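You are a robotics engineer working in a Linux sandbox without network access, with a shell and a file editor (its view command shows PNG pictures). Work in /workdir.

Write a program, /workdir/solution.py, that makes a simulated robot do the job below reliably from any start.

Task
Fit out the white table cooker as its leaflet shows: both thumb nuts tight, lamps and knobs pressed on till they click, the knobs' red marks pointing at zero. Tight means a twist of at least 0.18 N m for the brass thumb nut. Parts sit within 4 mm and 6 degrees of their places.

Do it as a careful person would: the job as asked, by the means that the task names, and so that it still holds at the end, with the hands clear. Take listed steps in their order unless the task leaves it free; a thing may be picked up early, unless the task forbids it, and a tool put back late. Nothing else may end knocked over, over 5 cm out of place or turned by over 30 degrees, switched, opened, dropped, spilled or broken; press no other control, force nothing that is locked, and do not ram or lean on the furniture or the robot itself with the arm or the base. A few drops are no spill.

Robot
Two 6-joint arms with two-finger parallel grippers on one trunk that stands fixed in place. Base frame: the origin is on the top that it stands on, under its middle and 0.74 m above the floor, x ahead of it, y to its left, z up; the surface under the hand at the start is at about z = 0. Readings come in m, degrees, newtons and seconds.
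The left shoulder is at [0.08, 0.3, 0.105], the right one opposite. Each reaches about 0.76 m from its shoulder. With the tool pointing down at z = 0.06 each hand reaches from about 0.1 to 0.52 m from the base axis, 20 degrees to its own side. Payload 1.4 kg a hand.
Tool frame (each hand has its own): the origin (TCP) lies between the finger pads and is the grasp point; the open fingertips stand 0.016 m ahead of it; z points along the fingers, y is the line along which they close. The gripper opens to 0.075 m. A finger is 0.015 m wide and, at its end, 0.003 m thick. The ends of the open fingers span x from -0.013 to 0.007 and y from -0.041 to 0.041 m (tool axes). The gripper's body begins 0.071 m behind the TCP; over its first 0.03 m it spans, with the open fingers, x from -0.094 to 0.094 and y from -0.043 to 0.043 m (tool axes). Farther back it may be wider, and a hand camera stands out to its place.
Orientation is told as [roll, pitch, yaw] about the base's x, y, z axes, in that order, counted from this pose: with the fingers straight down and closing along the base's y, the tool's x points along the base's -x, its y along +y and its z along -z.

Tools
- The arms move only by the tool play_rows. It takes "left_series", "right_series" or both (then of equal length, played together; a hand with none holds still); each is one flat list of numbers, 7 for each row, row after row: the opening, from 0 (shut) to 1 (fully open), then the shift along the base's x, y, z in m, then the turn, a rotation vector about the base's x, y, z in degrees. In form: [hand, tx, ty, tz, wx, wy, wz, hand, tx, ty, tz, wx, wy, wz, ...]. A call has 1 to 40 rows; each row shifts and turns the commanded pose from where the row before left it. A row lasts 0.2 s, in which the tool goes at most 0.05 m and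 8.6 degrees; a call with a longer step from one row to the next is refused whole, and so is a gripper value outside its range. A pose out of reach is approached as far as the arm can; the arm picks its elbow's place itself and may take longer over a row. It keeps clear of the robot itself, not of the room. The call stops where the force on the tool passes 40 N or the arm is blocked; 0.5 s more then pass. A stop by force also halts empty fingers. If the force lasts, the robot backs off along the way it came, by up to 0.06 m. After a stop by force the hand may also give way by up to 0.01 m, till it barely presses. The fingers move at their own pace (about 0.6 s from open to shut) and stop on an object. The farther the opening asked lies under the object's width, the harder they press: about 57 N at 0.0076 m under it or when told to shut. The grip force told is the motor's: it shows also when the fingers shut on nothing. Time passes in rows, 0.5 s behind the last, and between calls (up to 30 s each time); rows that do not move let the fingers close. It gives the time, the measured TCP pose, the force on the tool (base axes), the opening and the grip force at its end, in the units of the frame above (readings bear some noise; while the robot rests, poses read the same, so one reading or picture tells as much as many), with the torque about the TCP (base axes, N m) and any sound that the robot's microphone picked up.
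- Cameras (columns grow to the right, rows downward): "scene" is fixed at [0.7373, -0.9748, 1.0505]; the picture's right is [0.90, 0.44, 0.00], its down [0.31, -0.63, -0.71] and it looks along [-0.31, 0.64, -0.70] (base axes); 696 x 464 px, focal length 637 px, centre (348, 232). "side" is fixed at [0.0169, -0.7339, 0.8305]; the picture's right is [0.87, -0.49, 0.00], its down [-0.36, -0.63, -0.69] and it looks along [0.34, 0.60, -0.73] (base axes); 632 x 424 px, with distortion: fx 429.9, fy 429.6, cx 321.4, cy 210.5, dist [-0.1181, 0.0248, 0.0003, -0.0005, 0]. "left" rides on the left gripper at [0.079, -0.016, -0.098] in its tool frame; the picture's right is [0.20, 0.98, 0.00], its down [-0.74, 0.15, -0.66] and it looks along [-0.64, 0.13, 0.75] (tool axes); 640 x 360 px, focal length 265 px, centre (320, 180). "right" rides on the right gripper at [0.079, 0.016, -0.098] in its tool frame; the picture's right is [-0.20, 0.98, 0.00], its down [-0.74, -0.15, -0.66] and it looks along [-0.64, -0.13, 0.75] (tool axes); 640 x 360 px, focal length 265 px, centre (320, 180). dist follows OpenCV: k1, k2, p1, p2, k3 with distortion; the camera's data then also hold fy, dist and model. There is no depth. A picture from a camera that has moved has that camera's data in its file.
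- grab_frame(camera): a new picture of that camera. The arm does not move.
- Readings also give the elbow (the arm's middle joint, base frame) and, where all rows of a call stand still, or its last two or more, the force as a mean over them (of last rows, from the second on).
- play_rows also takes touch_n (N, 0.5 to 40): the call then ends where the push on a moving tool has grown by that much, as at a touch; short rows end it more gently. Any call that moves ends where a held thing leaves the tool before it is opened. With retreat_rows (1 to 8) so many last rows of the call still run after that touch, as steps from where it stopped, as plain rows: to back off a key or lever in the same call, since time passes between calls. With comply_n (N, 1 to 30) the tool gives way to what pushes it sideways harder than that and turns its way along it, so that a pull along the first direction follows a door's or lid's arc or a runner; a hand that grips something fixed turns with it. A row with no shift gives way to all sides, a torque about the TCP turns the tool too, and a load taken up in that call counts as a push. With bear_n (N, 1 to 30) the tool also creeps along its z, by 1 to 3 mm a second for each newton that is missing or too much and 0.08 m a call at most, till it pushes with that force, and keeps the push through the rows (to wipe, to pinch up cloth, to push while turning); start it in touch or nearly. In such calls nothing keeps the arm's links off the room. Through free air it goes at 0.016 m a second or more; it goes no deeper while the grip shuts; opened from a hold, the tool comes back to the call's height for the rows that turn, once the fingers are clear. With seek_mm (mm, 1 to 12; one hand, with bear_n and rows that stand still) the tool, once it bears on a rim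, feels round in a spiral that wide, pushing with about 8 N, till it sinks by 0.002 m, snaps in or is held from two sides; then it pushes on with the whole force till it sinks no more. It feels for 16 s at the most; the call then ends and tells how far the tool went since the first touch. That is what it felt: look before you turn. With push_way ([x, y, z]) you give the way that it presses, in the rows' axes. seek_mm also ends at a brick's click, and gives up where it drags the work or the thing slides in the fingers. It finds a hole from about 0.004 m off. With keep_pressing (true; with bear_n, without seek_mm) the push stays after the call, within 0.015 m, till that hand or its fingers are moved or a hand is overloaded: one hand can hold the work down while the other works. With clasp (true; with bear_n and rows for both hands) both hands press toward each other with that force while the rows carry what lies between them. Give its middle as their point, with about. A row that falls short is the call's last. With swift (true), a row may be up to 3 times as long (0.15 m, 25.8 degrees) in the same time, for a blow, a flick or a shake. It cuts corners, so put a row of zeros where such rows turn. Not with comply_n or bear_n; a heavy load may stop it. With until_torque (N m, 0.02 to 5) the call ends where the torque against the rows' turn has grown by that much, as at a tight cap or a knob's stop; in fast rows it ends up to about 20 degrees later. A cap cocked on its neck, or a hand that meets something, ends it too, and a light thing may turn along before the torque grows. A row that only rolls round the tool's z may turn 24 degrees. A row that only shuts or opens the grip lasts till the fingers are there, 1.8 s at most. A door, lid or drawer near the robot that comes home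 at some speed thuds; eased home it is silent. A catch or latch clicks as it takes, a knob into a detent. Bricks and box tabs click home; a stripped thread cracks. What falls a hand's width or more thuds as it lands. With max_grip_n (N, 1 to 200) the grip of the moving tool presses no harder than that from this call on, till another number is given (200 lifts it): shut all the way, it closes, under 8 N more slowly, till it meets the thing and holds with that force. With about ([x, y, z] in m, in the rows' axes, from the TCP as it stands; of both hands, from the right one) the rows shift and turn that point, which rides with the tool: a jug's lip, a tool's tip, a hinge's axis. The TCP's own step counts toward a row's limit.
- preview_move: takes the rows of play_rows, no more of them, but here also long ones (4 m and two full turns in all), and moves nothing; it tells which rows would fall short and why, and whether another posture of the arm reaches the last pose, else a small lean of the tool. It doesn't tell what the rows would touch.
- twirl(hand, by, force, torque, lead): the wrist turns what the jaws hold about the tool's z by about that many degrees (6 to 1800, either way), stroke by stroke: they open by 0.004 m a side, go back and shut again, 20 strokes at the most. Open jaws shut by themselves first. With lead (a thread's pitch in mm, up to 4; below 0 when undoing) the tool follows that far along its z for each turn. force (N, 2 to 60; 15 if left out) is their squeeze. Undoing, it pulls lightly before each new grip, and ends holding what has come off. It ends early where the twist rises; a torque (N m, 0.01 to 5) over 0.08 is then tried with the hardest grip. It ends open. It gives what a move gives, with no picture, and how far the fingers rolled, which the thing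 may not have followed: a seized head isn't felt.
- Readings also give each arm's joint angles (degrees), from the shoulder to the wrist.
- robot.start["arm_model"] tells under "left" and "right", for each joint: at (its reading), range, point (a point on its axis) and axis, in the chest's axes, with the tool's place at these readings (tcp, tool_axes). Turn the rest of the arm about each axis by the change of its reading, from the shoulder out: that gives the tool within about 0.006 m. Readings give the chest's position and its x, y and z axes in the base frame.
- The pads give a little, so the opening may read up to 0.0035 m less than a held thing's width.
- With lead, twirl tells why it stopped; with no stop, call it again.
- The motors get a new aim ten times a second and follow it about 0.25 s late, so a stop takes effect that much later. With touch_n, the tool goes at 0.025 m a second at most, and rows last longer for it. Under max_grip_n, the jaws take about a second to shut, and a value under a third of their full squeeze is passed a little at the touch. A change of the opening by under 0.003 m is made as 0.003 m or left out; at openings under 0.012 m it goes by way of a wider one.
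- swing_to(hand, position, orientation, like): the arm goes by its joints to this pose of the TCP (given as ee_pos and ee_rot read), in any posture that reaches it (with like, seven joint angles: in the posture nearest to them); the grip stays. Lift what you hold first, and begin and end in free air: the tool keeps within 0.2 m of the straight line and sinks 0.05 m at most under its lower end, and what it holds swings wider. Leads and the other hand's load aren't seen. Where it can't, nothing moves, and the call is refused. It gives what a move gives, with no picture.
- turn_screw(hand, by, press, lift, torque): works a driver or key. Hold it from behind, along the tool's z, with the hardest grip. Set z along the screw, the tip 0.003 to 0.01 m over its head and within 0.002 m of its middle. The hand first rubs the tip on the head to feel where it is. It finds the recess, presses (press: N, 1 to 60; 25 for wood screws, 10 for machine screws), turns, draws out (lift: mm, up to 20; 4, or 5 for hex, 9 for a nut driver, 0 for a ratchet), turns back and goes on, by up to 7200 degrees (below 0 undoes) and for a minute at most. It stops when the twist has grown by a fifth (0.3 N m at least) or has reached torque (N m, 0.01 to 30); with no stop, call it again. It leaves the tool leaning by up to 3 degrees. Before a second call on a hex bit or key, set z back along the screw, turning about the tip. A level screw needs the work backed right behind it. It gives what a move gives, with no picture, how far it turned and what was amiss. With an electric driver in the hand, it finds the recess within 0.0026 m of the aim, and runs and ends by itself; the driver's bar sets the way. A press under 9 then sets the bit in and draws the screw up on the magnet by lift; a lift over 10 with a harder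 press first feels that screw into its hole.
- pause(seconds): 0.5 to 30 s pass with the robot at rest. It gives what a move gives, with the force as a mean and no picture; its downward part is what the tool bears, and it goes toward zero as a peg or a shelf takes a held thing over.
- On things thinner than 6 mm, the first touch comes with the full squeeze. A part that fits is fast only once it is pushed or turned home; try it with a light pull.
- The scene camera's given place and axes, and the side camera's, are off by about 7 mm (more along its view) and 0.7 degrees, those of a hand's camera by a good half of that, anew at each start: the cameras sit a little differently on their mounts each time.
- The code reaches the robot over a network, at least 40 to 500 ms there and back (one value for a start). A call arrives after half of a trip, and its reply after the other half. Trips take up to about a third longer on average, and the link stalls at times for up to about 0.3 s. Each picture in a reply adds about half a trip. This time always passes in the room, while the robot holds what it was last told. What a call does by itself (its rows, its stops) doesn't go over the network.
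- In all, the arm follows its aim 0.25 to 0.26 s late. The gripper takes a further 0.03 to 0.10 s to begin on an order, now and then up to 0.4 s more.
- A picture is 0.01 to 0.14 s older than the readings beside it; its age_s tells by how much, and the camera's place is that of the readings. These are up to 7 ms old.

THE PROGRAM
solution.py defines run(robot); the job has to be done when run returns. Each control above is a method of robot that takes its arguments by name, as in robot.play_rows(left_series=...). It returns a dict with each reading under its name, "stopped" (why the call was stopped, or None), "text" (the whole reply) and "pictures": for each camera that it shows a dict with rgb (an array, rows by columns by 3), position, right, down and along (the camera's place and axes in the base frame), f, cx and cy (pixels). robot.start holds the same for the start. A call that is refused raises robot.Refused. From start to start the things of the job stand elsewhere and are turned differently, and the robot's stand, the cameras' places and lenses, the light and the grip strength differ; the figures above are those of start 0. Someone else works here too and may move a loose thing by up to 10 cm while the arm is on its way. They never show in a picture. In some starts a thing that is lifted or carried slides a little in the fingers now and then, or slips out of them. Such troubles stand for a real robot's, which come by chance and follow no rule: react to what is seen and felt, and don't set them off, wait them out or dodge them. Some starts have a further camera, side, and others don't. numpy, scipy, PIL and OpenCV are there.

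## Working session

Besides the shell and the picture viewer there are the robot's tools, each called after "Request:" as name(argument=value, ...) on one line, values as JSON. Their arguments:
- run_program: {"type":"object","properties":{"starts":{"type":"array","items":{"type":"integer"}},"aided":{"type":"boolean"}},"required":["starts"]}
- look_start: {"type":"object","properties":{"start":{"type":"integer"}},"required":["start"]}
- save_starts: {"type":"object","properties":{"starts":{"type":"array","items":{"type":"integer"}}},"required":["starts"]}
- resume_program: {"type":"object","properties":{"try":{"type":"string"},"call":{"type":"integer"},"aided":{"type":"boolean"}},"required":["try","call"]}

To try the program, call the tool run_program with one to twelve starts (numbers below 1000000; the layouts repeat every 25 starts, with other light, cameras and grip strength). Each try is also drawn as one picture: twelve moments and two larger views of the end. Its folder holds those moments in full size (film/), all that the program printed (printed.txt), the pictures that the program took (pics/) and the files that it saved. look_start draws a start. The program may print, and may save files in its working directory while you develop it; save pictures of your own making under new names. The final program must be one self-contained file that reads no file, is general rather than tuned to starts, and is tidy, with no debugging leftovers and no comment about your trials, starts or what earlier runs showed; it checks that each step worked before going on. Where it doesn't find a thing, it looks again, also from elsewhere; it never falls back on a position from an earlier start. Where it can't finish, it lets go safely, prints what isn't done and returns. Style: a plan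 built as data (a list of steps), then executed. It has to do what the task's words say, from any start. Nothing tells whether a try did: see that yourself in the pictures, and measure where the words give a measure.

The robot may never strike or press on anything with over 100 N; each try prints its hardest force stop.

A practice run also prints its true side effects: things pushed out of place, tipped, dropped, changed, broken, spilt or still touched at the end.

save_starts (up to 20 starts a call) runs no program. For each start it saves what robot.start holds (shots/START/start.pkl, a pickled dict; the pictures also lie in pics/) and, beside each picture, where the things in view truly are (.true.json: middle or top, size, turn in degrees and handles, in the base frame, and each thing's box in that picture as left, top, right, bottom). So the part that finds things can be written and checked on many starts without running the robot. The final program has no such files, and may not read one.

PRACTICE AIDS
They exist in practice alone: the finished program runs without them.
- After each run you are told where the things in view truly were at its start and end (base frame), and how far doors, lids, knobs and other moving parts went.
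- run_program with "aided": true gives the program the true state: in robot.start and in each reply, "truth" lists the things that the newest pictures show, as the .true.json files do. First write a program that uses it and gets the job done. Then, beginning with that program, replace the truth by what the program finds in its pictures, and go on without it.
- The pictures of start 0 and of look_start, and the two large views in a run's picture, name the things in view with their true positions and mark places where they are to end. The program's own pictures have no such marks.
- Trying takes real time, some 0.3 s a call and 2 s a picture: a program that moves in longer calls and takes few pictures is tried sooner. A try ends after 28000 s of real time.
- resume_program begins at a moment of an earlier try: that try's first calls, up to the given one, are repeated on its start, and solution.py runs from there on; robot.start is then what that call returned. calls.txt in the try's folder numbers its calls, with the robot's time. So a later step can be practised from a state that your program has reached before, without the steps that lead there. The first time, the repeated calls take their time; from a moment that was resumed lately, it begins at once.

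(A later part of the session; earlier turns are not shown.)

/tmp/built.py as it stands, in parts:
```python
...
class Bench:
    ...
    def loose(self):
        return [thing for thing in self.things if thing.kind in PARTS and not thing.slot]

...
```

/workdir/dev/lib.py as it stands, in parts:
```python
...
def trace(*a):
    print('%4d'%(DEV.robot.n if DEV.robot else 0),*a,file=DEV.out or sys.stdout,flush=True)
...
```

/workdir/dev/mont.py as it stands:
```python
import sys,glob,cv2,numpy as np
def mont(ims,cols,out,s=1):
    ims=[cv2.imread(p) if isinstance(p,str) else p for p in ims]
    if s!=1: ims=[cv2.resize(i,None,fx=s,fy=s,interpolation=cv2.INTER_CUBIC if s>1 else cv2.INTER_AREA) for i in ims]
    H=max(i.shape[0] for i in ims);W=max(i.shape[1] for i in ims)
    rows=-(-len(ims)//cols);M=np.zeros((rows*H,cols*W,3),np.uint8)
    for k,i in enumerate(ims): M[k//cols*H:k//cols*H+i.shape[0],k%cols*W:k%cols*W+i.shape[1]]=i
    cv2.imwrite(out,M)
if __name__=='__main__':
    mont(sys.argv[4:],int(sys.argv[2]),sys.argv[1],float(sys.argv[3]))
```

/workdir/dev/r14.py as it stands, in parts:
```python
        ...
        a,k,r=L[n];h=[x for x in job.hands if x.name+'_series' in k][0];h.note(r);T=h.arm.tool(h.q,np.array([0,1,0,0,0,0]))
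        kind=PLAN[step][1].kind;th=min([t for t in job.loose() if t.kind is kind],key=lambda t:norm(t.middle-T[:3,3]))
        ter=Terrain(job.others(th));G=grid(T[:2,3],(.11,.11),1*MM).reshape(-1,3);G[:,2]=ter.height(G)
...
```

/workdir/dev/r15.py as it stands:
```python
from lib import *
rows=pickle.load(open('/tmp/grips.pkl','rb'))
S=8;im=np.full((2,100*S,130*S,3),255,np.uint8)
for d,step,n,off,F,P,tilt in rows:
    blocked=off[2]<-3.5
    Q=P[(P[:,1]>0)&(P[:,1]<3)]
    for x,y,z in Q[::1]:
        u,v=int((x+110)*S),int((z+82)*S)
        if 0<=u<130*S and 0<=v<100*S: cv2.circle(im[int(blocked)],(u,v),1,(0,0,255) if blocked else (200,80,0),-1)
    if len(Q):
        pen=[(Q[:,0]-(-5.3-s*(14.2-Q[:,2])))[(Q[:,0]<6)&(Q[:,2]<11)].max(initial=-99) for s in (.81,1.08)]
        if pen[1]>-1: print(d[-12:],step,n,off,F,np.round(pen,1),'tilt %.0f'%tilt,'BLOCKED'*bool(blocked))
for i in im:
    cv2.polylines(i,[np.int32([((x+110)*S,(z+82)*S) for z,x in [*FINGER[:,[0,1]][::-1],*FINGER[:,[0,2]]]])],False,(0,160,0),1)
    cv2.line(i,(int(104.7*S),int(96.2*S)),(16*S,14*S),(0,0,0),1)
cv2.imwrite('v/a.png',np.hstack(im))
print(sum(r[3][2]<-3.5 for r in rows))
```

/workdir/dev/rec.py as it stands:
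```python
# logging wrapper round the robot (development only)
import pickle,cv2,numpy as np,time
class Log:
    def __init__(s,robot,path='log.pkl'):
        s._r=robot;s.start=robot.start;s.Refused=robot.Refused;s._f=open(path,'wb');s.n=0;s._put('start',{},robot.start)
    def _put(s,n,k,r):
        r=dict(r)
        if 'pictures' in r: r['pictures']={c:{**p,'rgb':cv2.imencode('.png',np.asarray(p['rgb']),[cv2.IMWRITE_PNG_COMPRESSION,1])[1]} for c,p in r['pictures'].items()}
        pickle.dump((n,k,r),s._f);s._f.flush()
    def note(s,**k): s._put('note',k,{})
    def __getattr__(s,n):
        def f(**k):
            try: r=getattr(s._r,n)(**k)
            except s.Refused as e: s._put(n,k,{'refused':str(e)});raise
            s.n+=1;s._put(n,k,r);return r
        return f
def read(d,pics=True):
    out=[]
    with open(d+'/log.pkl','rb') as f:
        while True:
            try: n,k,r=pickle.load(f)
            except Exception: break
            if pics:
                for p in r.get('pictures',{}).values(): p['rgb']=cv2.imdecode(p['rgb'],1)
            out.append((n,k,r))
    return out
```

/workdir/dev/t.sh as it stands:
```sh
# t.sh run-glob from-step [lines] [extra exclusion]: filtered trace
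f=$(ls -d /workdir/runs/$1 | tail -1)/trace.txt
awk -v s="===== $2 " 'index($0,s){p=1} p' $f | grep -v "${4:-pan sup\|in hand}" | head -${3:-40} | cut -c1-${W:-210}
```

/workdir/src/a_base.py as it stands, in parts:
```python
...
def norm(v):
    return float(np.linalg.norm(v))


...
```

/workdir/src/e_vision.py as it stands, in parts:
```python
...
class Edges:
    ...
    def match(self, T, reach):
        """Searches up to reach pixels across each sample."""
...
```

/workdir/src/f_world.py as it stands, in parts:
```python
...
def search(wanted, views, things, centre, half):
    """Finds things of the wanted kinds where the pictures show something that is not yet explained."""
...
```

View /workdir/v/a.png

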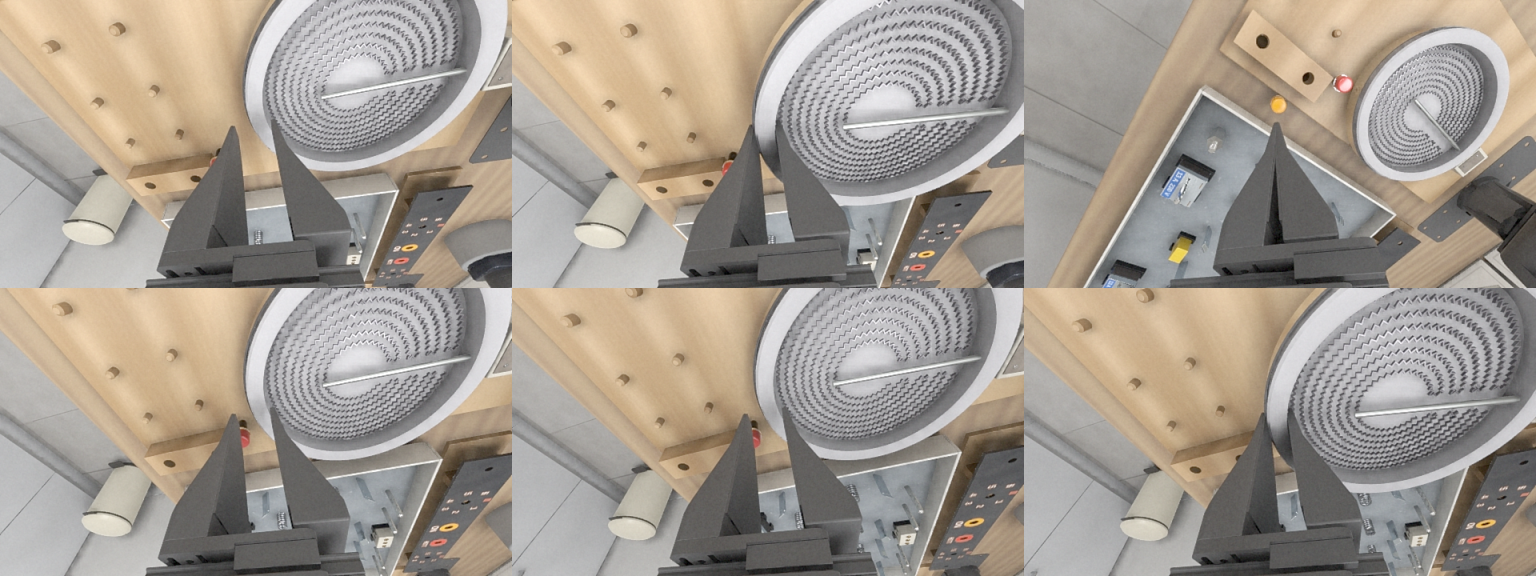

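```bash
cd /workdir; export OMP_NUM_THREADS=1; cat > dev/r16.py <<'E'
import glob,re,sys
for d in sorted(glob.glob(sys.argv[1])):
    try: L=open(d+'/trace.txt').read().split('\n')
    except: continue
    on=False
    for i,l in enumerate(L):
        m=re.search(r'===== (\d+) (.*) try (\d+)',l)
        if m: on=m.group(1) in('11','12');st=m.group(1)
        if on and re.match(r' *\d+ width',l):
            nxt=[x for x in L[i+1:i+8]]
            tr=[x for x in nxt if 'track element' in x][:1]
            slip=any('left the tool' in x for x in L[i+1:i+6])
            pl=[x for x in L[max(0,i-8):i] if ' plan ' in x][-1:]
            print(d[5:],st,l.split('width')[1][:55],pl and pl[0].split()[-1],tr and re.sub(r'n \d+ mean \S+ merit \S+ moved','',tr[0].split('element')[1])[:60],'SLIP'*slip)
E
python3 dev/r16.py 'runs/02[2-9]_start*'
```

```text
022_start100 11  14.5 of 14.0 force 57 [1.4 -0.6 -1.1 | 0.1 0.1 -0.1] 0  sup 0.57/0.23  [0.5 2.7 -0.5 | 0.9 -0.2 -0.6] #94 
022_start100 12  14.5 of 14.0 force 57 [1.0 0.5 -0.3 | 0.2 0.2 0.6] 0  sup 0.48/0.16  [3.6 0.0 -0.6 | 0.2 -2.0 1.9] #101 
022_start101 11  12.9 of 14.0 force 54 [0.8 -0.6 -0.8 | -0.0 0.2 0.1] 0  sup 0.42/0.56  [8.6 2.6 -1.5 | 0.2 -0.3 5.3] #163 
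022_start101 12  12.9 of 14.0 force 54 [-1.4 -0.5 -1.3 | -0.2 -0.2 0.2] 15  sup 0.42/0.20  [0.1 -0.1 -0.5 | -0.5 0.5 -0.6] #170 
022_start102 11  14.6 of 14.0 force 59 [0.8 -0.6 -0.5 | -0.2 0.7 -0.3] 0  sup 0.46/0.25  [0.4 3.1 -0.5 | 1.9 -0.5 -1.1] #116 
022_start102 12  15.0 of 14.0 force 60 [1.5 -0.4 -0.9 | -0.1 0.0 -0.6] 0  sup 0.47/0.46  [4.5 -4.5 -0.7 | -0.2 -0.5 3.6] #125 
022_start103 11  14.6 of 14.0 force 57 [0.7 0.7 -1.0 | -0.2 0.2 -0.3] 0  sup 0.61/0.42  [0.4 2.7 -0.6 | 0.9 -0.3 0.2] #105 
022_start103 12  14.6 of 14.0 force 56 [-1.5 -0.4 0.8 | 0.1 0.1 0.1] 0  sup 0.49/0.66  [6.5 -4.8 -0.9 | -0.3 -0.5 7.2] #120 
022_start104 11  15.1 of 14.0 force 51 [1.4 -0.5 0.1 | 0.2 0.4 -0.2] 0  sup 0.63/0.47  [3.3 0.5 0.2 | 0.5 -0.4 2.0] #110 
022_start104 12  14.3 of 14.0 force 51 [-0.8 0.7 -2.1 | -0.2 0.0 -0.0] 16  sup 0.54/0.40  [1.3 0.7 -0.1 | 0.5 -1.7 0.8] #116 
022_start105 11  14.7 of 14.0 force 51 [-0.6 0.7 -0.8 | 0.0 0.1 -0.1] 0  sup 0.45/0.26  [0.2 2.1 -0.4 | 2.9 -0.5 0.3] #93 
022_start105 12  14.7 of 14.0 force 51 [1.1 -1.0 -0.1 | 0.3 0.7 -0.0] 1  sup 0.51/0.22  [0.7 -4.2 -1.3 | -1.5 -0.9 2.4] #99 
022_start106 11  15.1 of 14.0 force 55 [1.8 -0.4 0.3 | -0.2 0.6 0.2] 0  sup 0.54/0.55  [0.3 4.8 -1.1 | 0.2 -0.3 -2.8] #123 
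022_start106 12  14.8 of 14.0 force 55 [1.5 -0.4 -1.5 | -0.1 -0.1 0.2] 0  sup 0.61/0.18  [0.5 -1.2 -0.9 | -0.3 0.4 2.8] #128 
022_start107 11  14.8 of 14.0 force 55 [1.0 0.1 -0.5 | -0.1 0.2 -0.2] 0  sup 0.67/0.52  [0.8 1.8 -0.1 | 0.5 -0.5 0.4] #137 
022_start107 12  14.8 of 14.0 force 55 [2.0 -0.3 -1.3 | -0.1 0.4 0.1] 0  sup 0.54/0.22  [0.6 -3.0 -0.7 | -1.3 -0.2 1.1] #143 
022_start108 11  14.6 of 14.0 force 51 [-0.3 -0.2 -0.2 | -0.2 0.2 -0.1] 0  sup 0.48/0.19  [0.3 2.3 -0.7 | 3.1 -0.8 0.1] #121 
022_start108 12  14.6 of 14.0 force 51 [0.3 -0.4 0.1 | 0.1 0.3 -0.3] 0  sup 0.54/0.55  [0.5 -4.1 -0.8 | -1.1 -0.4 1.7] #130 
024_start109 11  12.9 of 14.0 force 56 [0.8 0.7 -0.3 | 0.1 0.5 0.1] 0  sup 0.27/0.39  [2.2 -9.9 0.3 | 2.3 0.1 7.7] #96 
024_start109 12  14.8 of 14.0 force 56 [-1.2 0.6 1.3 | -0.1 0.1 0.5] 0  sup 0.50/0.28  [-0.5 -4.0 -0.5 | -1.9 -0.1 1.5] #101 
024_start110 11  13.0 of 14.0 force 59 [1.0 -0.3 0.0 | -0.0 0.1 0.1] 0  sup 0.48/0.39  [1.0 -3.8 -0.7 | -1.5 -0.3 1.8] #89 
024_start110 12  14.6 of 14.0 force 60 [-0.6 0.1 -0.0 | 0.2 0.2 0.3] 0  sup 0.50/0.37  [0.3 -3.9 -0.5 | -2.2 -0.5 1.9] #95 
024_start111 11  14.4 of 14.0 force 52 [0.2 -0.1 -0.1 | -0.0 0.1 0.4] 0  sup 0.38/0.31  [0.4 2.0 -0.8 | 3.4 -0.9 0.1] #105 
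024_start111 12  14.4 of 14.0 force 52 [-1.0 -1.9 0.3 | 0.2 0.2 -0.0] 0  sup 0.53/0.57  [3.0 -4.1 -1.6 | -0.6 -0.8 4.6] #114 
024_start112 11  14.7 of 14.0 force 58 [1.3 0.1 -1.2 | -0.3 0.3 0.2] 0  sup 0.51/0.42  [0.2 3.1 -0.7 | 1.9 -0.5 -1.4] #123 
024_start112 12  12.8 of 14.0 force 58 [-1.0 -0.9 -0.6 | -0.0 0.5 0.4] 0  sup 0.54/0.25  [1.2 -2.7 -0.4 | -1.2 -0.7 1.2] #128 
024_start113 11  14.7 of 14.0 force 54 [0.7 -0.4 -0.3 | -0.1 0.1 -0.0] 0  sup 0.43/0.44  [0.4 9.1 -0.8 | -0.9 -0.7 -5.4] #85 
024_start113 12  14.7 of 14.0 force 54 [0.1 1.3 -0.6 | -0.0 -0.0 -0.0] 0  sup 0.55/0.30  [0.5 -3.4 -0.7 | -1.6 -0.5 2.6] #93 
024_start114 11  14.6 of 14.0 force 57 [1.0 -1.1 -0.1 | 0.0 0.4 -0.1] 0  sup 0.60/0.52  [0.4 2.4 -0.5 | 0.7 -0.2 -0.1] #87 
024_start114 12  14.9 of 14.0 force 57 [1.0 0.1 -0.6 | 0.1 0.3 -0.2] 0  sup 0.53/0.28  [0.6 -3.4 -1.1 | -1.9 -0.7 2.5] #101 
024_start115 11  12.9 of 14.0 force 52 [-1.1 0.6 0.1 | -0.2 0.2 0.4] 0  sup 0.51/0.42  [0.6 -2.4 -0.7 | -1.5 -0.2 0.9] #107 
024_start115 12  15.0 of 14.0 force 52 [0.6 -1.2 -0.4 | -0.1 0.5 0.2] 0  sup 0.65/0.54  [2.4 -1.2 -0.5 | 0.0 -0.2 2.7] #113 
024_start116 11  14.9 of 14.0 force 52 [0.5 1.0 0.1 | -0.2 0.2 -0.2] 0  sup 0.62/0.25  [0.4 3.1 -0.3 | 1.6 -0.3 -1.6] #77 
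024_start116 12  14.9 of 14.0 force 52 [-1.2 0.4 -0.8 | 0.3 0.1 0.2] 0  sup 0.53/0.20  [0.2 -4.6 -1.1 | -2.1 -0.5 3.5] #82 
024_start117 11  14.9 of 14.0 force 51 [1.1 -0.2 -0.4 | -0.1 0.2 -0.2] 0  sup 0.61/0.70  [1.1 3.9 -0.7 | 0.5 -0.1 -3.4] #116 
024_start117 12  14.6 of 14.0 force 51 [-1.4 -1.2 -1.3 | 0.5 0.1 0.2] 0  sup 0.59/0.23  [2.6 -1.8 -1.4 | -0.4 -1.1 2.9] #122 
025_start119 11  14.8 of 14.0 force 60 [0.7 0.3 -0.0 | -0.4 0.4 0.1] 0  sup 0.57/0.48  [0.9 3.3 -1.1 | 0.7 -0.6 -0.6] #94 
025_start119 12  14.8 of 14.0 force 60 [0.8 -0.0 0.2 | -0.0 0.0 0.2] 0  sup 0.57/0.28  [0.0 -3.9 -0.4 | -2.1 -0.3 3.2] #99 SLIP
025_start119 12  14.8 of 14.0 force 60 [-0.2 0.4 0.2 | -0.0 0.1 -0.1] 0  sup 0.52/0.21  [0.5 -4.4 -0.3 | -2.1 -0.6 2.0] #107 
025_start120 11  14.6 of 14.0 force 60 [0.2 -0.5 0.3 | 0.2 0.3 0.3] 0  sup 0.45/0.27  [0.2 1.9 -0.5 | 3.0 -0.5 0.2] #83 
025_start120 12  14.9 of 14.0 force 59 [-0.8 0.4 0.0 | -0.3 0.1 0.2] 0  sup 0.51/0.16  [0.1 -3.2 -0.8 | -2.1 -0.2 2.6] #105 
025_start121 11  14.7 of 14.0 force 59 [1.5 -0.2 0.5 | -0.2 0.4 -0.4] 0  sup 0.60/0.49  [0.8 3.2 -0.9 | 0.7 -0.3 -0.8] #121 
025_start121 12  14.1 of 14.0 force 59 [-0.6 -1.7 -0.1 | 0.2 0.1 0.0] 0  sup 0.64/0.50  [2.5 -0.1 -1.3 | 0.8 -2.1 1.2] #128 
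025_start122 11  14.7 of 14.0 force 50 [-0.5 0.7 -0.4 | -0.3 0.2 -0.1] 0  sup 0.40/0.52  [-0.5 8.9 -1.5 | 0.5 -0.2 -6.9] #99 
025_start122 12  12.8 of 14.0 force 50 [-1.2 0.6 -1.0 | 0.2 0.2 0.1] 0  sup 0.50/0.23  [0.8 -2.6 -0.2 | -2.4 -0.6 1.9] #108 
025_start123 11  12.9 of 14.0 force 53 [-0.1 0.9 -0.0 | 0.2 0.0 0.2] 0  sup 0.47/0.44  [1.1 -3.2 -1.1 | -1.5 -0.6 1.1] #130 
025_start123 12  14.8 of 14.0 force 53 [1.3 -0.4 -0.1 | 0.4 0.2 -0.5] 0  sup 0.49/0.17  [0.4 -2.7 -1.3 | -1.4 -0.8 0.9] #138 
025_start124 11  14.9 of 14.0 force 58 [0.3 0.4 0.2 | -0.3 -0.1 -0.3] 0  sup 0.40/0.41  [1.0 7.5 -1.5 | 0.3 -0.6 -6.7] #94 
025_start124 12  14.4 of 14.0 force 57 [-0.3 0.4 -0.3 | -0.3 0.1 0.3] 0  sup 0.46/0.33  [0.1 -3.3 -0.3 | -2.2 -0.2 1.9] #101 
025_start126 11  14.8 of 14.0 force 54 [-0.3 0.8 -0.3 | -0.1 0.0 0.1] 1  sup 0.73/0.17  [3.0 -2.8 -0.6 | -0.7 -1.2 -2.8] #118 
025_start126 12  14.8 of 14.0 force 54 [1.7 -0.3 -0.7 | -0.1 0.2 0.3] 0  sup 0.54/0.24  [0.3 -2.6 -0.0 | -1.0 -0.3 0.2] #123 
025_start129 11  13.3 of 14.0 force 51 [1.3 0.3 0.0 | -0.5 0.2 0.2] 0  sup 0.71/0.46  [0.7 -1.6 -1.0 | -1.0 -0.3 1.5] #98 
025_start129 12  14.3 of 14.0 force 51 [0.5 0.4 -0.6 | -0.1 0.5 0.3] 0  sup 0.49/0.47  [0.2 -3.8 -0.3 | -1.9 -0.3 1.9] #103 
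025_start129 12  13.0 of 14.0 force 51 [0.0 -0.8 -0.7 | -0.2 -0.0 -0.1] 0  sup 0.52/0.22  [1.7 -4.1 -0.1 | -2.3 -1.1 3.0] #133 
025_start130 11  14.7 of 14.0 force 50 [2.0 0.9 -0.5 | 0.3 0.6 -0.1] 0  sup 0.58/0.67  [0.8 2.3 0.2 | 0.1 0.5 -3.2] #86 
025_start130 12  15.0 of 14.0 force 52 [-0.8 -0.3 0.4 | 0.1 0.6 -0.2] 0  sup 0.50/0.21  [0.6 -4.3 -0.5 | -2.1 -0.9 1.8] #108 
025_start143 11  14.6 of 14.0 force 57 [0.1 0.2 -1.1 | -0.2 0.5 -0.2] 0  sup 0.57/0.46  [0.4 3.4 -1.0 | 1.2 -0.6 -1.7] #107 
025_start143 12  14.6 of 14.0 force 57 [0.6 -0.4 0.2 | -0.2 0.1 0.1] 0  sup 0.51/0.25  [0.1 -3.8 -0.7 | -2.0 -0.4 2.5] #112 
028_start131 11  14.6 of 14.0 force 55 [1.0 -0.8 -0.6 | 0.1 0.4 0.5] 0  sup 0.46/0.26  [0.5 0.8 0.2 | 4.0 -0.4 1.0] #117 SLIP
028_start131 11  14.6 of 14.0 force 55 [1.2 0.1 0.1 | -0.1 -0.1 -0.0] 0  sup 0.81/0.74  [0.1 -0.2 0.2 | 0.2 0.2 0.1] #131 SLIP
028_start131 11  14.6 of 14.0 force 54 [1.0 0.4 -0.0 | -0.1 0.2 -0.0] 0  sup 0.47/0.46  [1.8 9.8 -0.8 | -1.4 -0.2 -6.2] #132 SLIP
028_start131 11  14.0 of 14.0 force 55 [1.6 0.6 -0.7 | -0.2 -0.0 -0.3] 0  sup 0.79/0.73  [0.2 1.3 -0.4 | 0.3 -0.7 -0.2] #140 
028_start132 11  15.0 of 14.0 force 55 [0.5 -1.1 -0.9 | 0.0 0.1 0.3] 0  sup 0.51/0.56  [0.8 5.9 -0.7 | 0.9 -0.1 -3.5] #115 
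028_start132 12  14.3 of 14.0 force 55 [0.7 2.3 -2.3 | -0.7 0.5 0.0] 0  sup 0.44/0.22  [-0.1 -1.7 0.5 | -3.5 -0.2 -1.5] #120 
028_start133 11  14.8 of 14.0 force 51 [0.8 -0.7 -0.9 | 0.0 0.3 0.3] 0  sup 0.44/0.53  [0.8 5.4 -0.6 | 0.9 -0.2 -3.0] #128 
028_start133 11  13.0 of 14.0 force 51 [0.8 -0.2 0.6 | 0.2 0.5 -0.0] 0  sup 0.56/0.65  [4.6 1.8 -1.2 | 0.5 -0.9 3.8] #158 
028_start133 12  14.9 of 14.0 force 51 [1.2 -0.1 -0.7 | -0.1 0.2 0.4] 0  sup 0.47/0.13  [2.2 -0.9 -0.8 | -1.2 -2.0 -0.4] #163 
028_start134 11  12.9 of 14.0 force 56 [1.0 0.0 -0.4 | -0.1 -0.0 -0.1] 0  sup 0.41/0.33  [0.7 -3.9 -0.4 | -1.9 -0.3 1.6] #109 SLIP
028_start134 11  12.9 of 14.0 force 56 [0.1 -0.5 -1.1 | -0.1 0.0 -0.3] 0  sup 0.49/0.20  [0.6 0.8 -0.9 | 1.0 -0.5 0.1] #117 
028_start134 11  12.9 of 14.0 force 56 [1.0 -1.9 0.6 | 0.7 0.5 0.4] 3  sup 0.35/0.53  [0.6 3.6 -1.5 | 0.1 -0.2 1.4] #128 
028_start134 12  14.7 of 14.0 force 56 [-0.9 1.9 0.1 | -0.0 0.4 0.3] 0  sup 0.54/0.47  [-0.5 -5.2 -0.3 | -1.9 0.1 1.9] #133 
028_start135 11  14.4 of 14.0 force 60 [-0.7 -0.5 -0.4 | 0.3 -0.0 -0.3] 0  sup 0.45/0.22  [0.2 1.1 0.1 | 4.2 -0.4 0.8] #97 
028_start135 12  14.4 of 14.0 force 60 [-0.5 0.0 -0.3 | -0.2 0.1 0.3] 0  sup 0.47/0.54  [-0.2 -7.7 -0.4 | 0.6 0.4 7.1] #105 
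028_start136 11  14.8 of 14.0 force 52 [0.2 1.0 -0.8 | 0.1 0.1 0.1] 0  sup 0.48/0.52  [0.9 7.5 -1.1 | 0.2 -0.4 -5.3] #98 
028_start136 12  14.6 of 14.0 force 52 [0.3 -0.4 -0.1 | 0.1 0.2 -0.4] 0  sup 0.50/0.56  [2.3 -3.5 -0.8 | 0.8 -0.3 2.1] #105 
028_start137 11  14.4 of 14.0 force 58 [0.8 0.3 -0.7 | -0.1 0.3 0.4] 0  sup 0.54/0.63  [0.1 5.8 -0.7 | -0.1 -0.3 -4.7] #121 
028_start137 12  12.8 of 14.0 force 58 [-0.8 -0.5 -0.4 | -0.1 0.2 -0.0] 0  sup 0.36/0.40  [4.0 -13.1 -1.2 | 1.1 -0.3 9.7] #127 
028_start138 11  14.7 of 14.0 force 54 [0.0 0.0 0.1 | 0.1 -0.1 -0.2] 0  sup 0.49/0.45  [0.1 3.5 -0.5 | 2.0 -0.2 -1.6] #94 
028_start138 12  14.7 of 14.0 force 54 [0.0 0.2 0.4 | 0.3 0.1 0.2] 0  sup 0.54/0.25  [0.3 -3.3 -0.9 | -1.9 -0.5 2.2] #99 
028_start142 11  14.7 of 14.0 force 51 [0.3 -0.4 -0.7 | -0.1 0.4 0.1] 0  sup 0.55/0.54  [0.3 3.2 -1.4 | 1.7 -0.7 -1.8] #123 
028_start142 12  13.0 of 14.0 force 51 [1.2 0.3 -0.5 | -0.1 0.2 -0.4] 1  sup 0.46/0.59  [7.4 -3.6 -0.3 | 0.2 -0.1 4.9] #139 
028_start146 11  14.8 of 14.0 force 59 [1.4 0.4 -0.8 | -0.5 0.4 -0.1] 0  sup 0.64/0.63  [0.7 5.2 -1.0 | -0.2 -0.6 -3.8] #123 
028_start146 12  13.7 of 14.0 force 59 [0.5 -1.3 0.4 | 0.2 0.2 0.1] 0  sup 0.65/0.46  [1.5 0.2 -1.4 | 0.9 -1.7 0.7] #128 
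```

```bash
cd /workdir; for d in runs/0[12]*_start*; do n=$(grep -c "left the tool" $d/trace.txt 2>/dev/null); if [ "${n:-0}" -gt 0 ]; then echo $d $n $(awk '/=====/{s=$4" "$5" "$6} /TROUBLE.*left the tool/{printf "[%s %s] ", $1, s}' $d/trace.txt); fi; done; grep -h "slipped" runs/0[12]*_start*/printed.txt | sort | uniq -c
```

```text
runs/017_start76 1 [103 fit left regulator]
runs/017_start81 12 [162 tighten right thumb] [169 tighten right thumb] [176 tighten right thumb] [184 tighten right thumb] [191 tighten right thumb] [198 tighten right thumb] [205 tighten right thumb] [213 tighten right thumb] [220 tighten right thumb] [227 tighten right thumb] [235 tighten right thumb] [246 tighten right thumb]
runs/017_start88 12 [151 tighten right thumb] [159 tighten right thumb] [167 tighten right thumb] [175 tighten right thumb] [182 tighten right thumb] [189 tighten right thumb] [197 tighten right thumb] [205 tighten right thumb] [212 tighten right thumb] [220 tighten right thumb] [227 tighten right thumb] [234 tighten right thumb]
runs/017_start89 12 [238 tighten right thumb] [245 tighten right thumb] [253 tighten right thumb] [260 tighten right thumb] [268 tighten right thumb] [275 tighten right thumb] [282 tighten right thumb] [289 tighten right thumb] [296 tighten right thumb] [303 tighten right thumb] [311 tighten right thumb] [319 tighten right thumb]
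runs/022_start100 1
runs/022_start101 2 [394 fit capacitor try] [568 fit left regulator]
runs/022_start102 2 [237 fit capacitor try]
runs/022_start103 1
runs/022_start106 1 [259 fit capacitor try]
runs/022_start107 1
runs/024_start112 1
runs/025_start119 1 [377 fit left element]
runs/025_start120 1
runs/025_start143 1 [291 fit left regulator]
runs/027_start143 1 [291 fit left regulator]
runs/028_start131 3 [407 fit right element] [426 fit right element] [448 fit right element]
runs/028_start134 1 [378 fit right element]
runs/028_start138 1
runs/028_start142 1 [246 fit terminal block]
      1 the capacitor has slipped out of the left hand
      1 the element has slipped out of the left hand
      4 the element has slipped out of the right hand
      1 the energy regulator has slipped out of the left hand
      1 the terminal block has slipped out of the left hand
```

```bash
cd /workdir; ls runs/028_start131/ runs/028_start131/film | head -60; cat dev/drive.py; cat dev/lib.py; cat dev/p.py
```

```text
runs/028_start131/:
calls.txt
ck_00.pkl
ck_01.pkl
ck_02.pkl
ck_03.pkl
ck_04.pkl
ck_05.pkl
ck_06.pkl
ck_07.pkl
ck_08.pkl
ck_09.pkl
ck_10.pkl
ck_11.pkl
ck_end.pkl
dbg
film
film.png
log.pkl
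pics
printed.txt
solution.py
survey.pkl
trace.txt

runs/028_start131/film:
00_0s.png
01_63s.png
02_120s.png
03_270s.png
04_458s.png
05_704s.png
06_1022s.png
07_1258s.png
08_1553s.png
09_2018s.png
10_2484s.png
11_2905s.png
# development driver: runs the job with tracing and checkpoints. cfg in dev/cfg.json:
# {"resume": "runs/x/ck_N.pkl", "steps": {start: [plan indices]}, "until": n, "cap": sim seconds}
from lib import *
import lib,traceback
from rec import Log
class Cap(BaseException): pass
def run(robot):
    cfg=json.load(open('/workdir/dev/cfg.json'));lib.TRACE=True;robot=Log(robot);DEV.robot=robot;DEV.out=open('trace.txt','w');t0=time.time()
    now=lambda: max(h.reply['t'] for h in job.hands)
    def checkpoint(job,step,n):
        i=PLAN.index(step)
        if n==1: pickle.dump((job,robot.n),open('ck_%02d.pkl'%i,'wb'))
        trace('=====',i,describe(step),'try',n,'t %.0f real %.0f'%(now(),time.time()-t0))
        if now()>cfg.get('cap',1e9) or os.path.exists('/workdir/dev/STOP'): raise Cap
    Job.checkpoint=checkpoint
    start=os.getcwd().split('start')[-1]
    plan=[PLAN[i] for i in cfg.get('steps',{}).get(start,range(cfg.get('until',len(PLAN))))]
    try:
        if cfg.get('resume'):
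            job,robot.n=pickle.load(open('/workdir/'+cfg['resume'],'rb'))
            for h in job.hands: h.robot=robot
        else:
            job=Job(robot);job.survey()
            pickle.dump(([(th.kind.name,th.pose) for th in job.things if th.kind not in PARTS+[REST]],job.views,[]),open('survey.pkl','wb'));del job.views
        try: job.execute(plan)
        except Cap: print('CAPPED')
        pickle.dump((job,robot.n),open('ck_end.pkl','wb'))
        if cfg.get('extra'): exec(open('/workdir/'+cfg['extra']).read(),{**lib.__dict__,'job':job,'robot':robot})
        job.leave()
        print('open',[PLAN.index(s) for s in job.open_steps(plan)])
    except Exception: traceback.print_exc(file=sys.stdout)
    trace('===== end')
    print('calls',robot.n,'sim %.0f real %.0f cpu %.0f'%(now(),time.time()-t0,time.process_time()))
# loads the src modules into one namespace
import traceback,sys,glob,pickle,json,time,os; sys.path.insert(0,'/workdir/dev')
from mont import mont
for _f in sorted(glob.glob('/workdir/src/[a-z]_*.py')): exec(compile(open(_f).read(),_f,'exec'))
np.set_printoptions(precision=3,suppress=True,linewidth=170)
def bgr(i): return np.ascontiguousarray(i[...,::-1])
KINDS={k.name:k for k in [PAN,BOARD,RACK,REST,STAND,BENCH,*PARTS]}
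def _kind(n): return KINDS[n]
SLOTS={s[1].name:s[1] for s in PLAN}
def _step(n): return SLOTS[n]
Kind.__reduce__=lambda s:(_kind,(s.name,))
Slot.__reduce__=lambda s:(_step,(s.name,))
Hand.__getstate__=lambda s:{k:v for k,v in s.__dict__.items() if k not in('robot',)}
DEV=type('D',(),dict(out=None,n=0,robot=None))
def mmdeg(s): return '['+' '.join('%.1f'%v for v in np.asarray(s)[:3]/MM)+' | '+' '.join('%.1f'%v for v in np.asarray(s)[3:]/DEG)+']'
def trace(*a):
    print('%4d'%(DEV.robot.n if DEV.robot else 0),*a,file=DEV.out or sys.stdout,flush=True)
def draw(view,things,s=1,col=(0,255,0)):
    im=bgr((view.image*view.arm.white).clip(0,255).astype(np.uint8))
    if s!=1: im=cv2.resize(im,None,fx=s,fy=s,interpolation=cv2.INTER_CUBIC)
    for th in things:
        sh,T=th.kind.shape,th.pose
        k=sh.outline(apply(inv(T),view.eye))[0];X=apply(T,sh.points[k]);X=X[(X-view.eye)@view.frame[:3,2]>.02]
        for u in (view.project(X)+.5)*s-.5:
            if 0<=u[0]<im.shape[1]-1 and 0<=u[1]<im.shape[0]-1: im[int(u[1]+.5),int(u[0]+.5)]=col
    return im
def crop(w,things,X,half=.03,size=300):
    u=w.project(np.array(X));s=size/2/(half/max((X-w.eye)@w.frame[:3,2],.02)*w.focal)
    im=cv2.warpAffine(bgr((w.image*w.arm.white).clip(0,255).astype(np.uint8)),np.array([[s,0,size/2-u[0]*s],[0,s,size/2-u[1]*s]]),(size,size),flags=cv2.INTER_CUBIC)
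    for th in things:
        sh,T=th.kind.shape,th.pose
        for p in (w.project(apply(T,sh.points[sh.outline(apply(inv(T),w.eye))[0]]))-u)*s+size/2:
            if 0<=p[0]<size-1 and 0<=p[1]<size-1: im[int(p[1]+.5),int(p[0]+.5)]=(0,255,0)
    return im
def show(view,things,close=True):
    if not DEV.out: return ''
    DEV.n+=1;os.makedirs('dbg',exist_ok=True)
    im=crop(view,things,things[0].middle,things[0].kind.shape.reach+.014,280) if close and things[0].kind.shape.reach<.05 else draw(view,things)
    cv2.putText(im,str(DEV.n),(3,14),0,.5,(0,255,255),1);cv2.imwrite('dbg/%d.jpg'%DEV.n,im,[cv2.IMWRITE_JPEG_QUALITY,92]);return '#%d'%DEV.n
def wrap(angle, period=2 * math.pi): return (angle + period / 2) % period - period / 2
# full pictures of a run by call number: run cols scale calls...
import sys,glob; sys.path.insert(0,'/workdir/dev')
from mont import mont
import cv2,numpy as np,rec
d=glob.glob('/workdir/runs/'+sys.argv[1])[0];L=[e for e in rec.read(d,False) if 'refused' not in e[2]];F=[]
for n in map(int,sys.argv[4:]):
    p=list(L[n][2]['pictures'].values())[0];i=cv2.imdecode(p['rgb'],1)[...,::-1]
    i=np.ascontiguousarray((255*(i/255.)**.65).astype(np.uint8));F.append('/tmp/p%d.png'%n);cv2.imwrite(F[-1],i)
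mont(F,int(sys.argv[2]),'/workdir/v/a.png',float(sys.argv[3]))
```

```bash
cd /workdir; export OMP_NUM_THREADS=1; cat dev/r12.py; python3 dev/r12.py 'runs/02[2-8]_start*' 60 2>&1 | cut -c1-330 | tail -70
```

```text
import sys,glob,re,collections; sys.path.insert(0,'/workdir/dev')
import rec,numpy as np
C=collections.Counter()
for d in sorted(glob.glob('runs/%s_start*'%sys.argv[1])):
    L=[e for e in rec.read(d,False)];n=-1;out=[]
    for a,k,r in L:
        if 'refused' in r: out.append('%d REFUSED %s %s'%(n,a,r['refused'][:100]));continue
        n+=1
        for l in r.get('text','').split('\n'):
            if 'out of reach' in l:
                h='left' if l.startswith('left') else 'right'
                why=set(re.findall(r'row \d+: ([^;)]*)',l));sh=re.findall(r'short by ([^;)]*)',l)
                out.append('%d %s %s %s %s'%(n,h,r[h+'_ee_pos'],why,l[-90:]))
    print(d,len(out));print('\n'.join('    '+o[:260] for o in out[:int(sys.argv[2])]))
```

```bash
cd /workdir; python3 - <<'E'
s=open('dev/r14.py').read()
s=s.replace("kind=PLAN[step][1].kind;th=min([t for t in job.loose() if t.kind is kind],key=lambda t:norm(t.middle-T[:3,3]))","kind=PLAN[step][1].kind;c=[t for t in job.loose() if t.kind is kind]\n        if not c: continue\n        th=min(c,key=lambda t:norm(t.middle-T[:3,3]))")
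open('dev/r14.py','w').write(s)
E
export OMP_NUM_THREADS=1; rm -f v/a.png; timeout 550 python3 dev/r14.py && python3 dev/r15.py | tail -60
```

```text
690
022_start103 22 769 [ 0.1 -1.1 -1.3] [0.1, 0.4, 0.9] [-12.6   0.8] tilt 15 
024_start109 0 69 [1.3 2.2 0.1] [0.1, -0.7, 0.2] [-2.1  0.5] tilt 15 
024_start113 0 69 [-0.3 -0.9 -0.3] [-0.2, 0.6, 1.6] [-0.3  3.7] tilt 8 
024_start115 20 777 [-0.5 -1.1  1. ] [0.3, 0.0, 0.7] [-5.7  7.6] tilt 15 
024_start116 14 364 [ 0.5 -0.  -3. ] [0.3, 1.1, 2.9] [-12.2   1.5] tilt 15 
024_start116 14 366 [ 2.   0.9 -2.1] [1.2, 1.0, 3.2] [-12.4   2.5] tilt 15 
025_start129 1 91 [-1.  -1.2 -0.5] [-1.1, -0.5, 0.1] [-4.1  0.7] tilt 8 
025_start129 2 110 [ 2.2 -1.7  2. ] [0.0, 0.2, 0.7] [-9.3  2.3] tilt 23 
32
```

```bash
cd /workdir; export OMP_NUM_THREADS=1; python3 dev/r12.py '02[2-8]' 3 2>&1 | grep -v " 0$" | cut -c1-250 | tail -70;  W=170 sh dev/t.sh 028_start142 14 60 'pan sup\|in hand\|marks\|track\|dab'
```

```text
runs/022_start100 1
    463 right [0.1268, 0.1659, 0.0408] {"the arm would meet the robot's body"}  can: row 2 (row 2: the arm would meet the robot's body; short by 0.004 m and 0.0 degrees)

















runs/024_start116 1
    778 left [0.4518, 0.0987, 0.067] {'joint 4 at its end (1 is at the shoulder'} row 2 (row 2: joint 4 at its end (1 is at the shoulder); short by 0.011 m and 1.0 degrees)






















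runs/028_start142 3
    592 right [0.149, 0.215, 0.0285] {'the arm would meet the other arm'} arm can: row 1 (row 1: the arm would meet the other arm; short by 0.004 m and 1.0 degrees)
    594 right [0.1491, 0.2151, 0.0287] {'the arm would meet the other arm'} arm can: row 1 (row 1: the arm would meet the other arm; short by 0.013 m and 0.0 degrees)
    595 right [0.1491, 0.2152, 0.0287] {'the arm would meet the other arm'} arm can: row 1 (row 1: the arm would meet the other arm; short by 0.011 m and 1.0 degrees)

 517 ===== 14 fit right thumb nut try 1 t 949 real 1836
 517 plan thumb nut ['-9.00 right', '0.15 left', '0.80 left'] tilt 0
 521 grip off [-0.7 -0.7 0.6 | 0.2 -0.2 -0.0]
 522 width 23.5 of 26.0 force 30 [-0.5 -0.1 1.2 | 0.2 -0.1 0.2]
 524 goal quality -9.0
 524 stopover [np.float64(0.945331026914324), np.float64(2.8088116486730064)] [0.174 0.142 0.   ]
 529 plan thumb nut ['1.53 right', '0.28 left'] tilt 0
 533 grip off [-2.9 0.5 -6.1 | -0.3 -0.2 -0.0]
 535 grip off [-1.5 1.1 -5.3 | -0.5 0.1 0.1]
 537 TROUBLE the right arm was stopped: stopped in row 3 (right hand): the force on the tool passed its limit at 40 N (the readings are from after the stop); the commande
 537 ===== 14 fit right thumb nut try 2 t 998 real 1906
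 537 plan thumb nut ['-9.00 right', '0.15 left', '0.80 left'] tilt 0
 543 grip off [-1.3 1.7 0.1 | 0.0 -0.4 0.6]
 544 width 24.8 of 26.0 force 29 [-0.6 1.4 2.1 | -0.0 -0.1 0.5]
 546 goal quality -9.0
 546 stopover [np.float64(0.8668929871073021), np.float64(2.7597371542691933)] [0.166 0.206 0.   ]
 551 plan thumb nut ['1.36 right', '0.28 left'] tilt 7
 555 grip off [5.4 0.4 -3.7 | -0.1 0.7 -0.2]
 557 grip off [1.1 1.1 -7.3 | -0.6 -0.2 -0.0]
 559 grip off [3.7 1.1 -5.1 | -0.1 0.7 0.1]
 560 TROUBLE the fingers do not get down round the thumb nut 
 560 ===== 14 fit right thumb nut try 3 t 1050 real 1978
 560 plan thumb nut ['0.98 right', '0.03 left'] tilt 0
 563 grip off [0.9 -2.1 -3.7 | -0.0 -0.0 -0.1]
 565 grip off [-0.1 3.7 -5.4 | -0.6 -0.0 0.1]
 567 grip off [0.4 2.3 -5.2 | -0.3 -0.1 -0.0]
 568 TROUBLE the fingers do not get down round the thumb nut 
 568 ===== 14 fit right thumb nut try 4 t 1061 real 1997
 568 plan thumb nut ['0.82 right', '0.03 left'] tilt 7
 571 grip off [0.2 -0.2 -7.6 | -0.2 0.2 0.0]
 573 grip off [0.9 1.7 -8.0 | -0.7 0.1 0.0]
 575 grip off [2.9 2.5 -6.3 | -1.2 0.9 -0.1]
 576 TROUBLE the fingers do not get down round the thumb nut 
 576 ===== 14 fit right thumb nut try 5 t 1073 real 2017
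 576 plan thumb nut ['1.00 right', '0.03 left'] tilt 0
 579 grip off [1.3 -0.7 -6.2 | 0.1 0.5 -0.4]
 581 grip off [-0.8 1.1 -7.5 | -0.3 -0.4 -0.2]
 583 TROUBLE the right arm was stopped: stopped in row 4 (right hand): the force on the tool passed its limit at 40 N (the readings are from after the stop); the commande
 583 ===== 14 fit right thumb nut try 6 t 1084 real 2036
 583 plan thumb nut ['0.77 right', '0.03 left'] tilt 22
 588 grip off [-0.8 0.4 -3.5 | 0.4 0.2 -0.3]
 590 grip off [-1.8 -1.8 -2.0 | 0.3 -0.4 -0.1]
 591 width 23.2 of 26.0 force 30 [-2.8 -1.8 -2.0 | 0.6 -0.5 -0.3]
 593 goal quality 1.19
 595 BIAS RESET [ -53.86   -25.764   27.593    4.618  -44.876 -178.221]
 597 TROUBLE the right arm was stopped: stopped in row 30 (right hand): the force on the tool passed its limit at 40 N (the readings are from after the stop); the command
 597 ===== 14 fit right thumb nut try 7 t 1110 real 2080
 598 goal quality 1.21
 605 seen [0.5 -0.8 4.1 | 6.7 0.8 -0.4] high 5.6 early 0 
 609 seen [-2.5 0.4 3.7 | -1.4 -0.1 0.3] high 4.0 early 0 IN
 612 CHECK right thumb nut None
 618 CHECK right thumb nut None
 618 CHECK right thumb nut None
 618 CHECK right thumb nut None
 624 inspect thumb nut None ['#174', '#175', '#176']
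 636 rescan [ 0.459 -0.14 ] missing [] ['#177', '#178', '#179', '#180', '#181', '#182']
 636 TROUBLE the thumb nut was not where it had been 
 636 ===== 14 fit right thumb nut try 8 t 1172 real 2172
 642 inspect thumb nut (np.float64(0.38), '[0.9 0.2 3.0 | 3.4 1.7 -4.3]', array([ 1.   ,  0.022, -0.   ])) ['#183', '#184', '#185']
 642 plan thumb nut ['-9.00 right', '-9.00 left', '0.80 right', '0.64 left'] tilt 30
```

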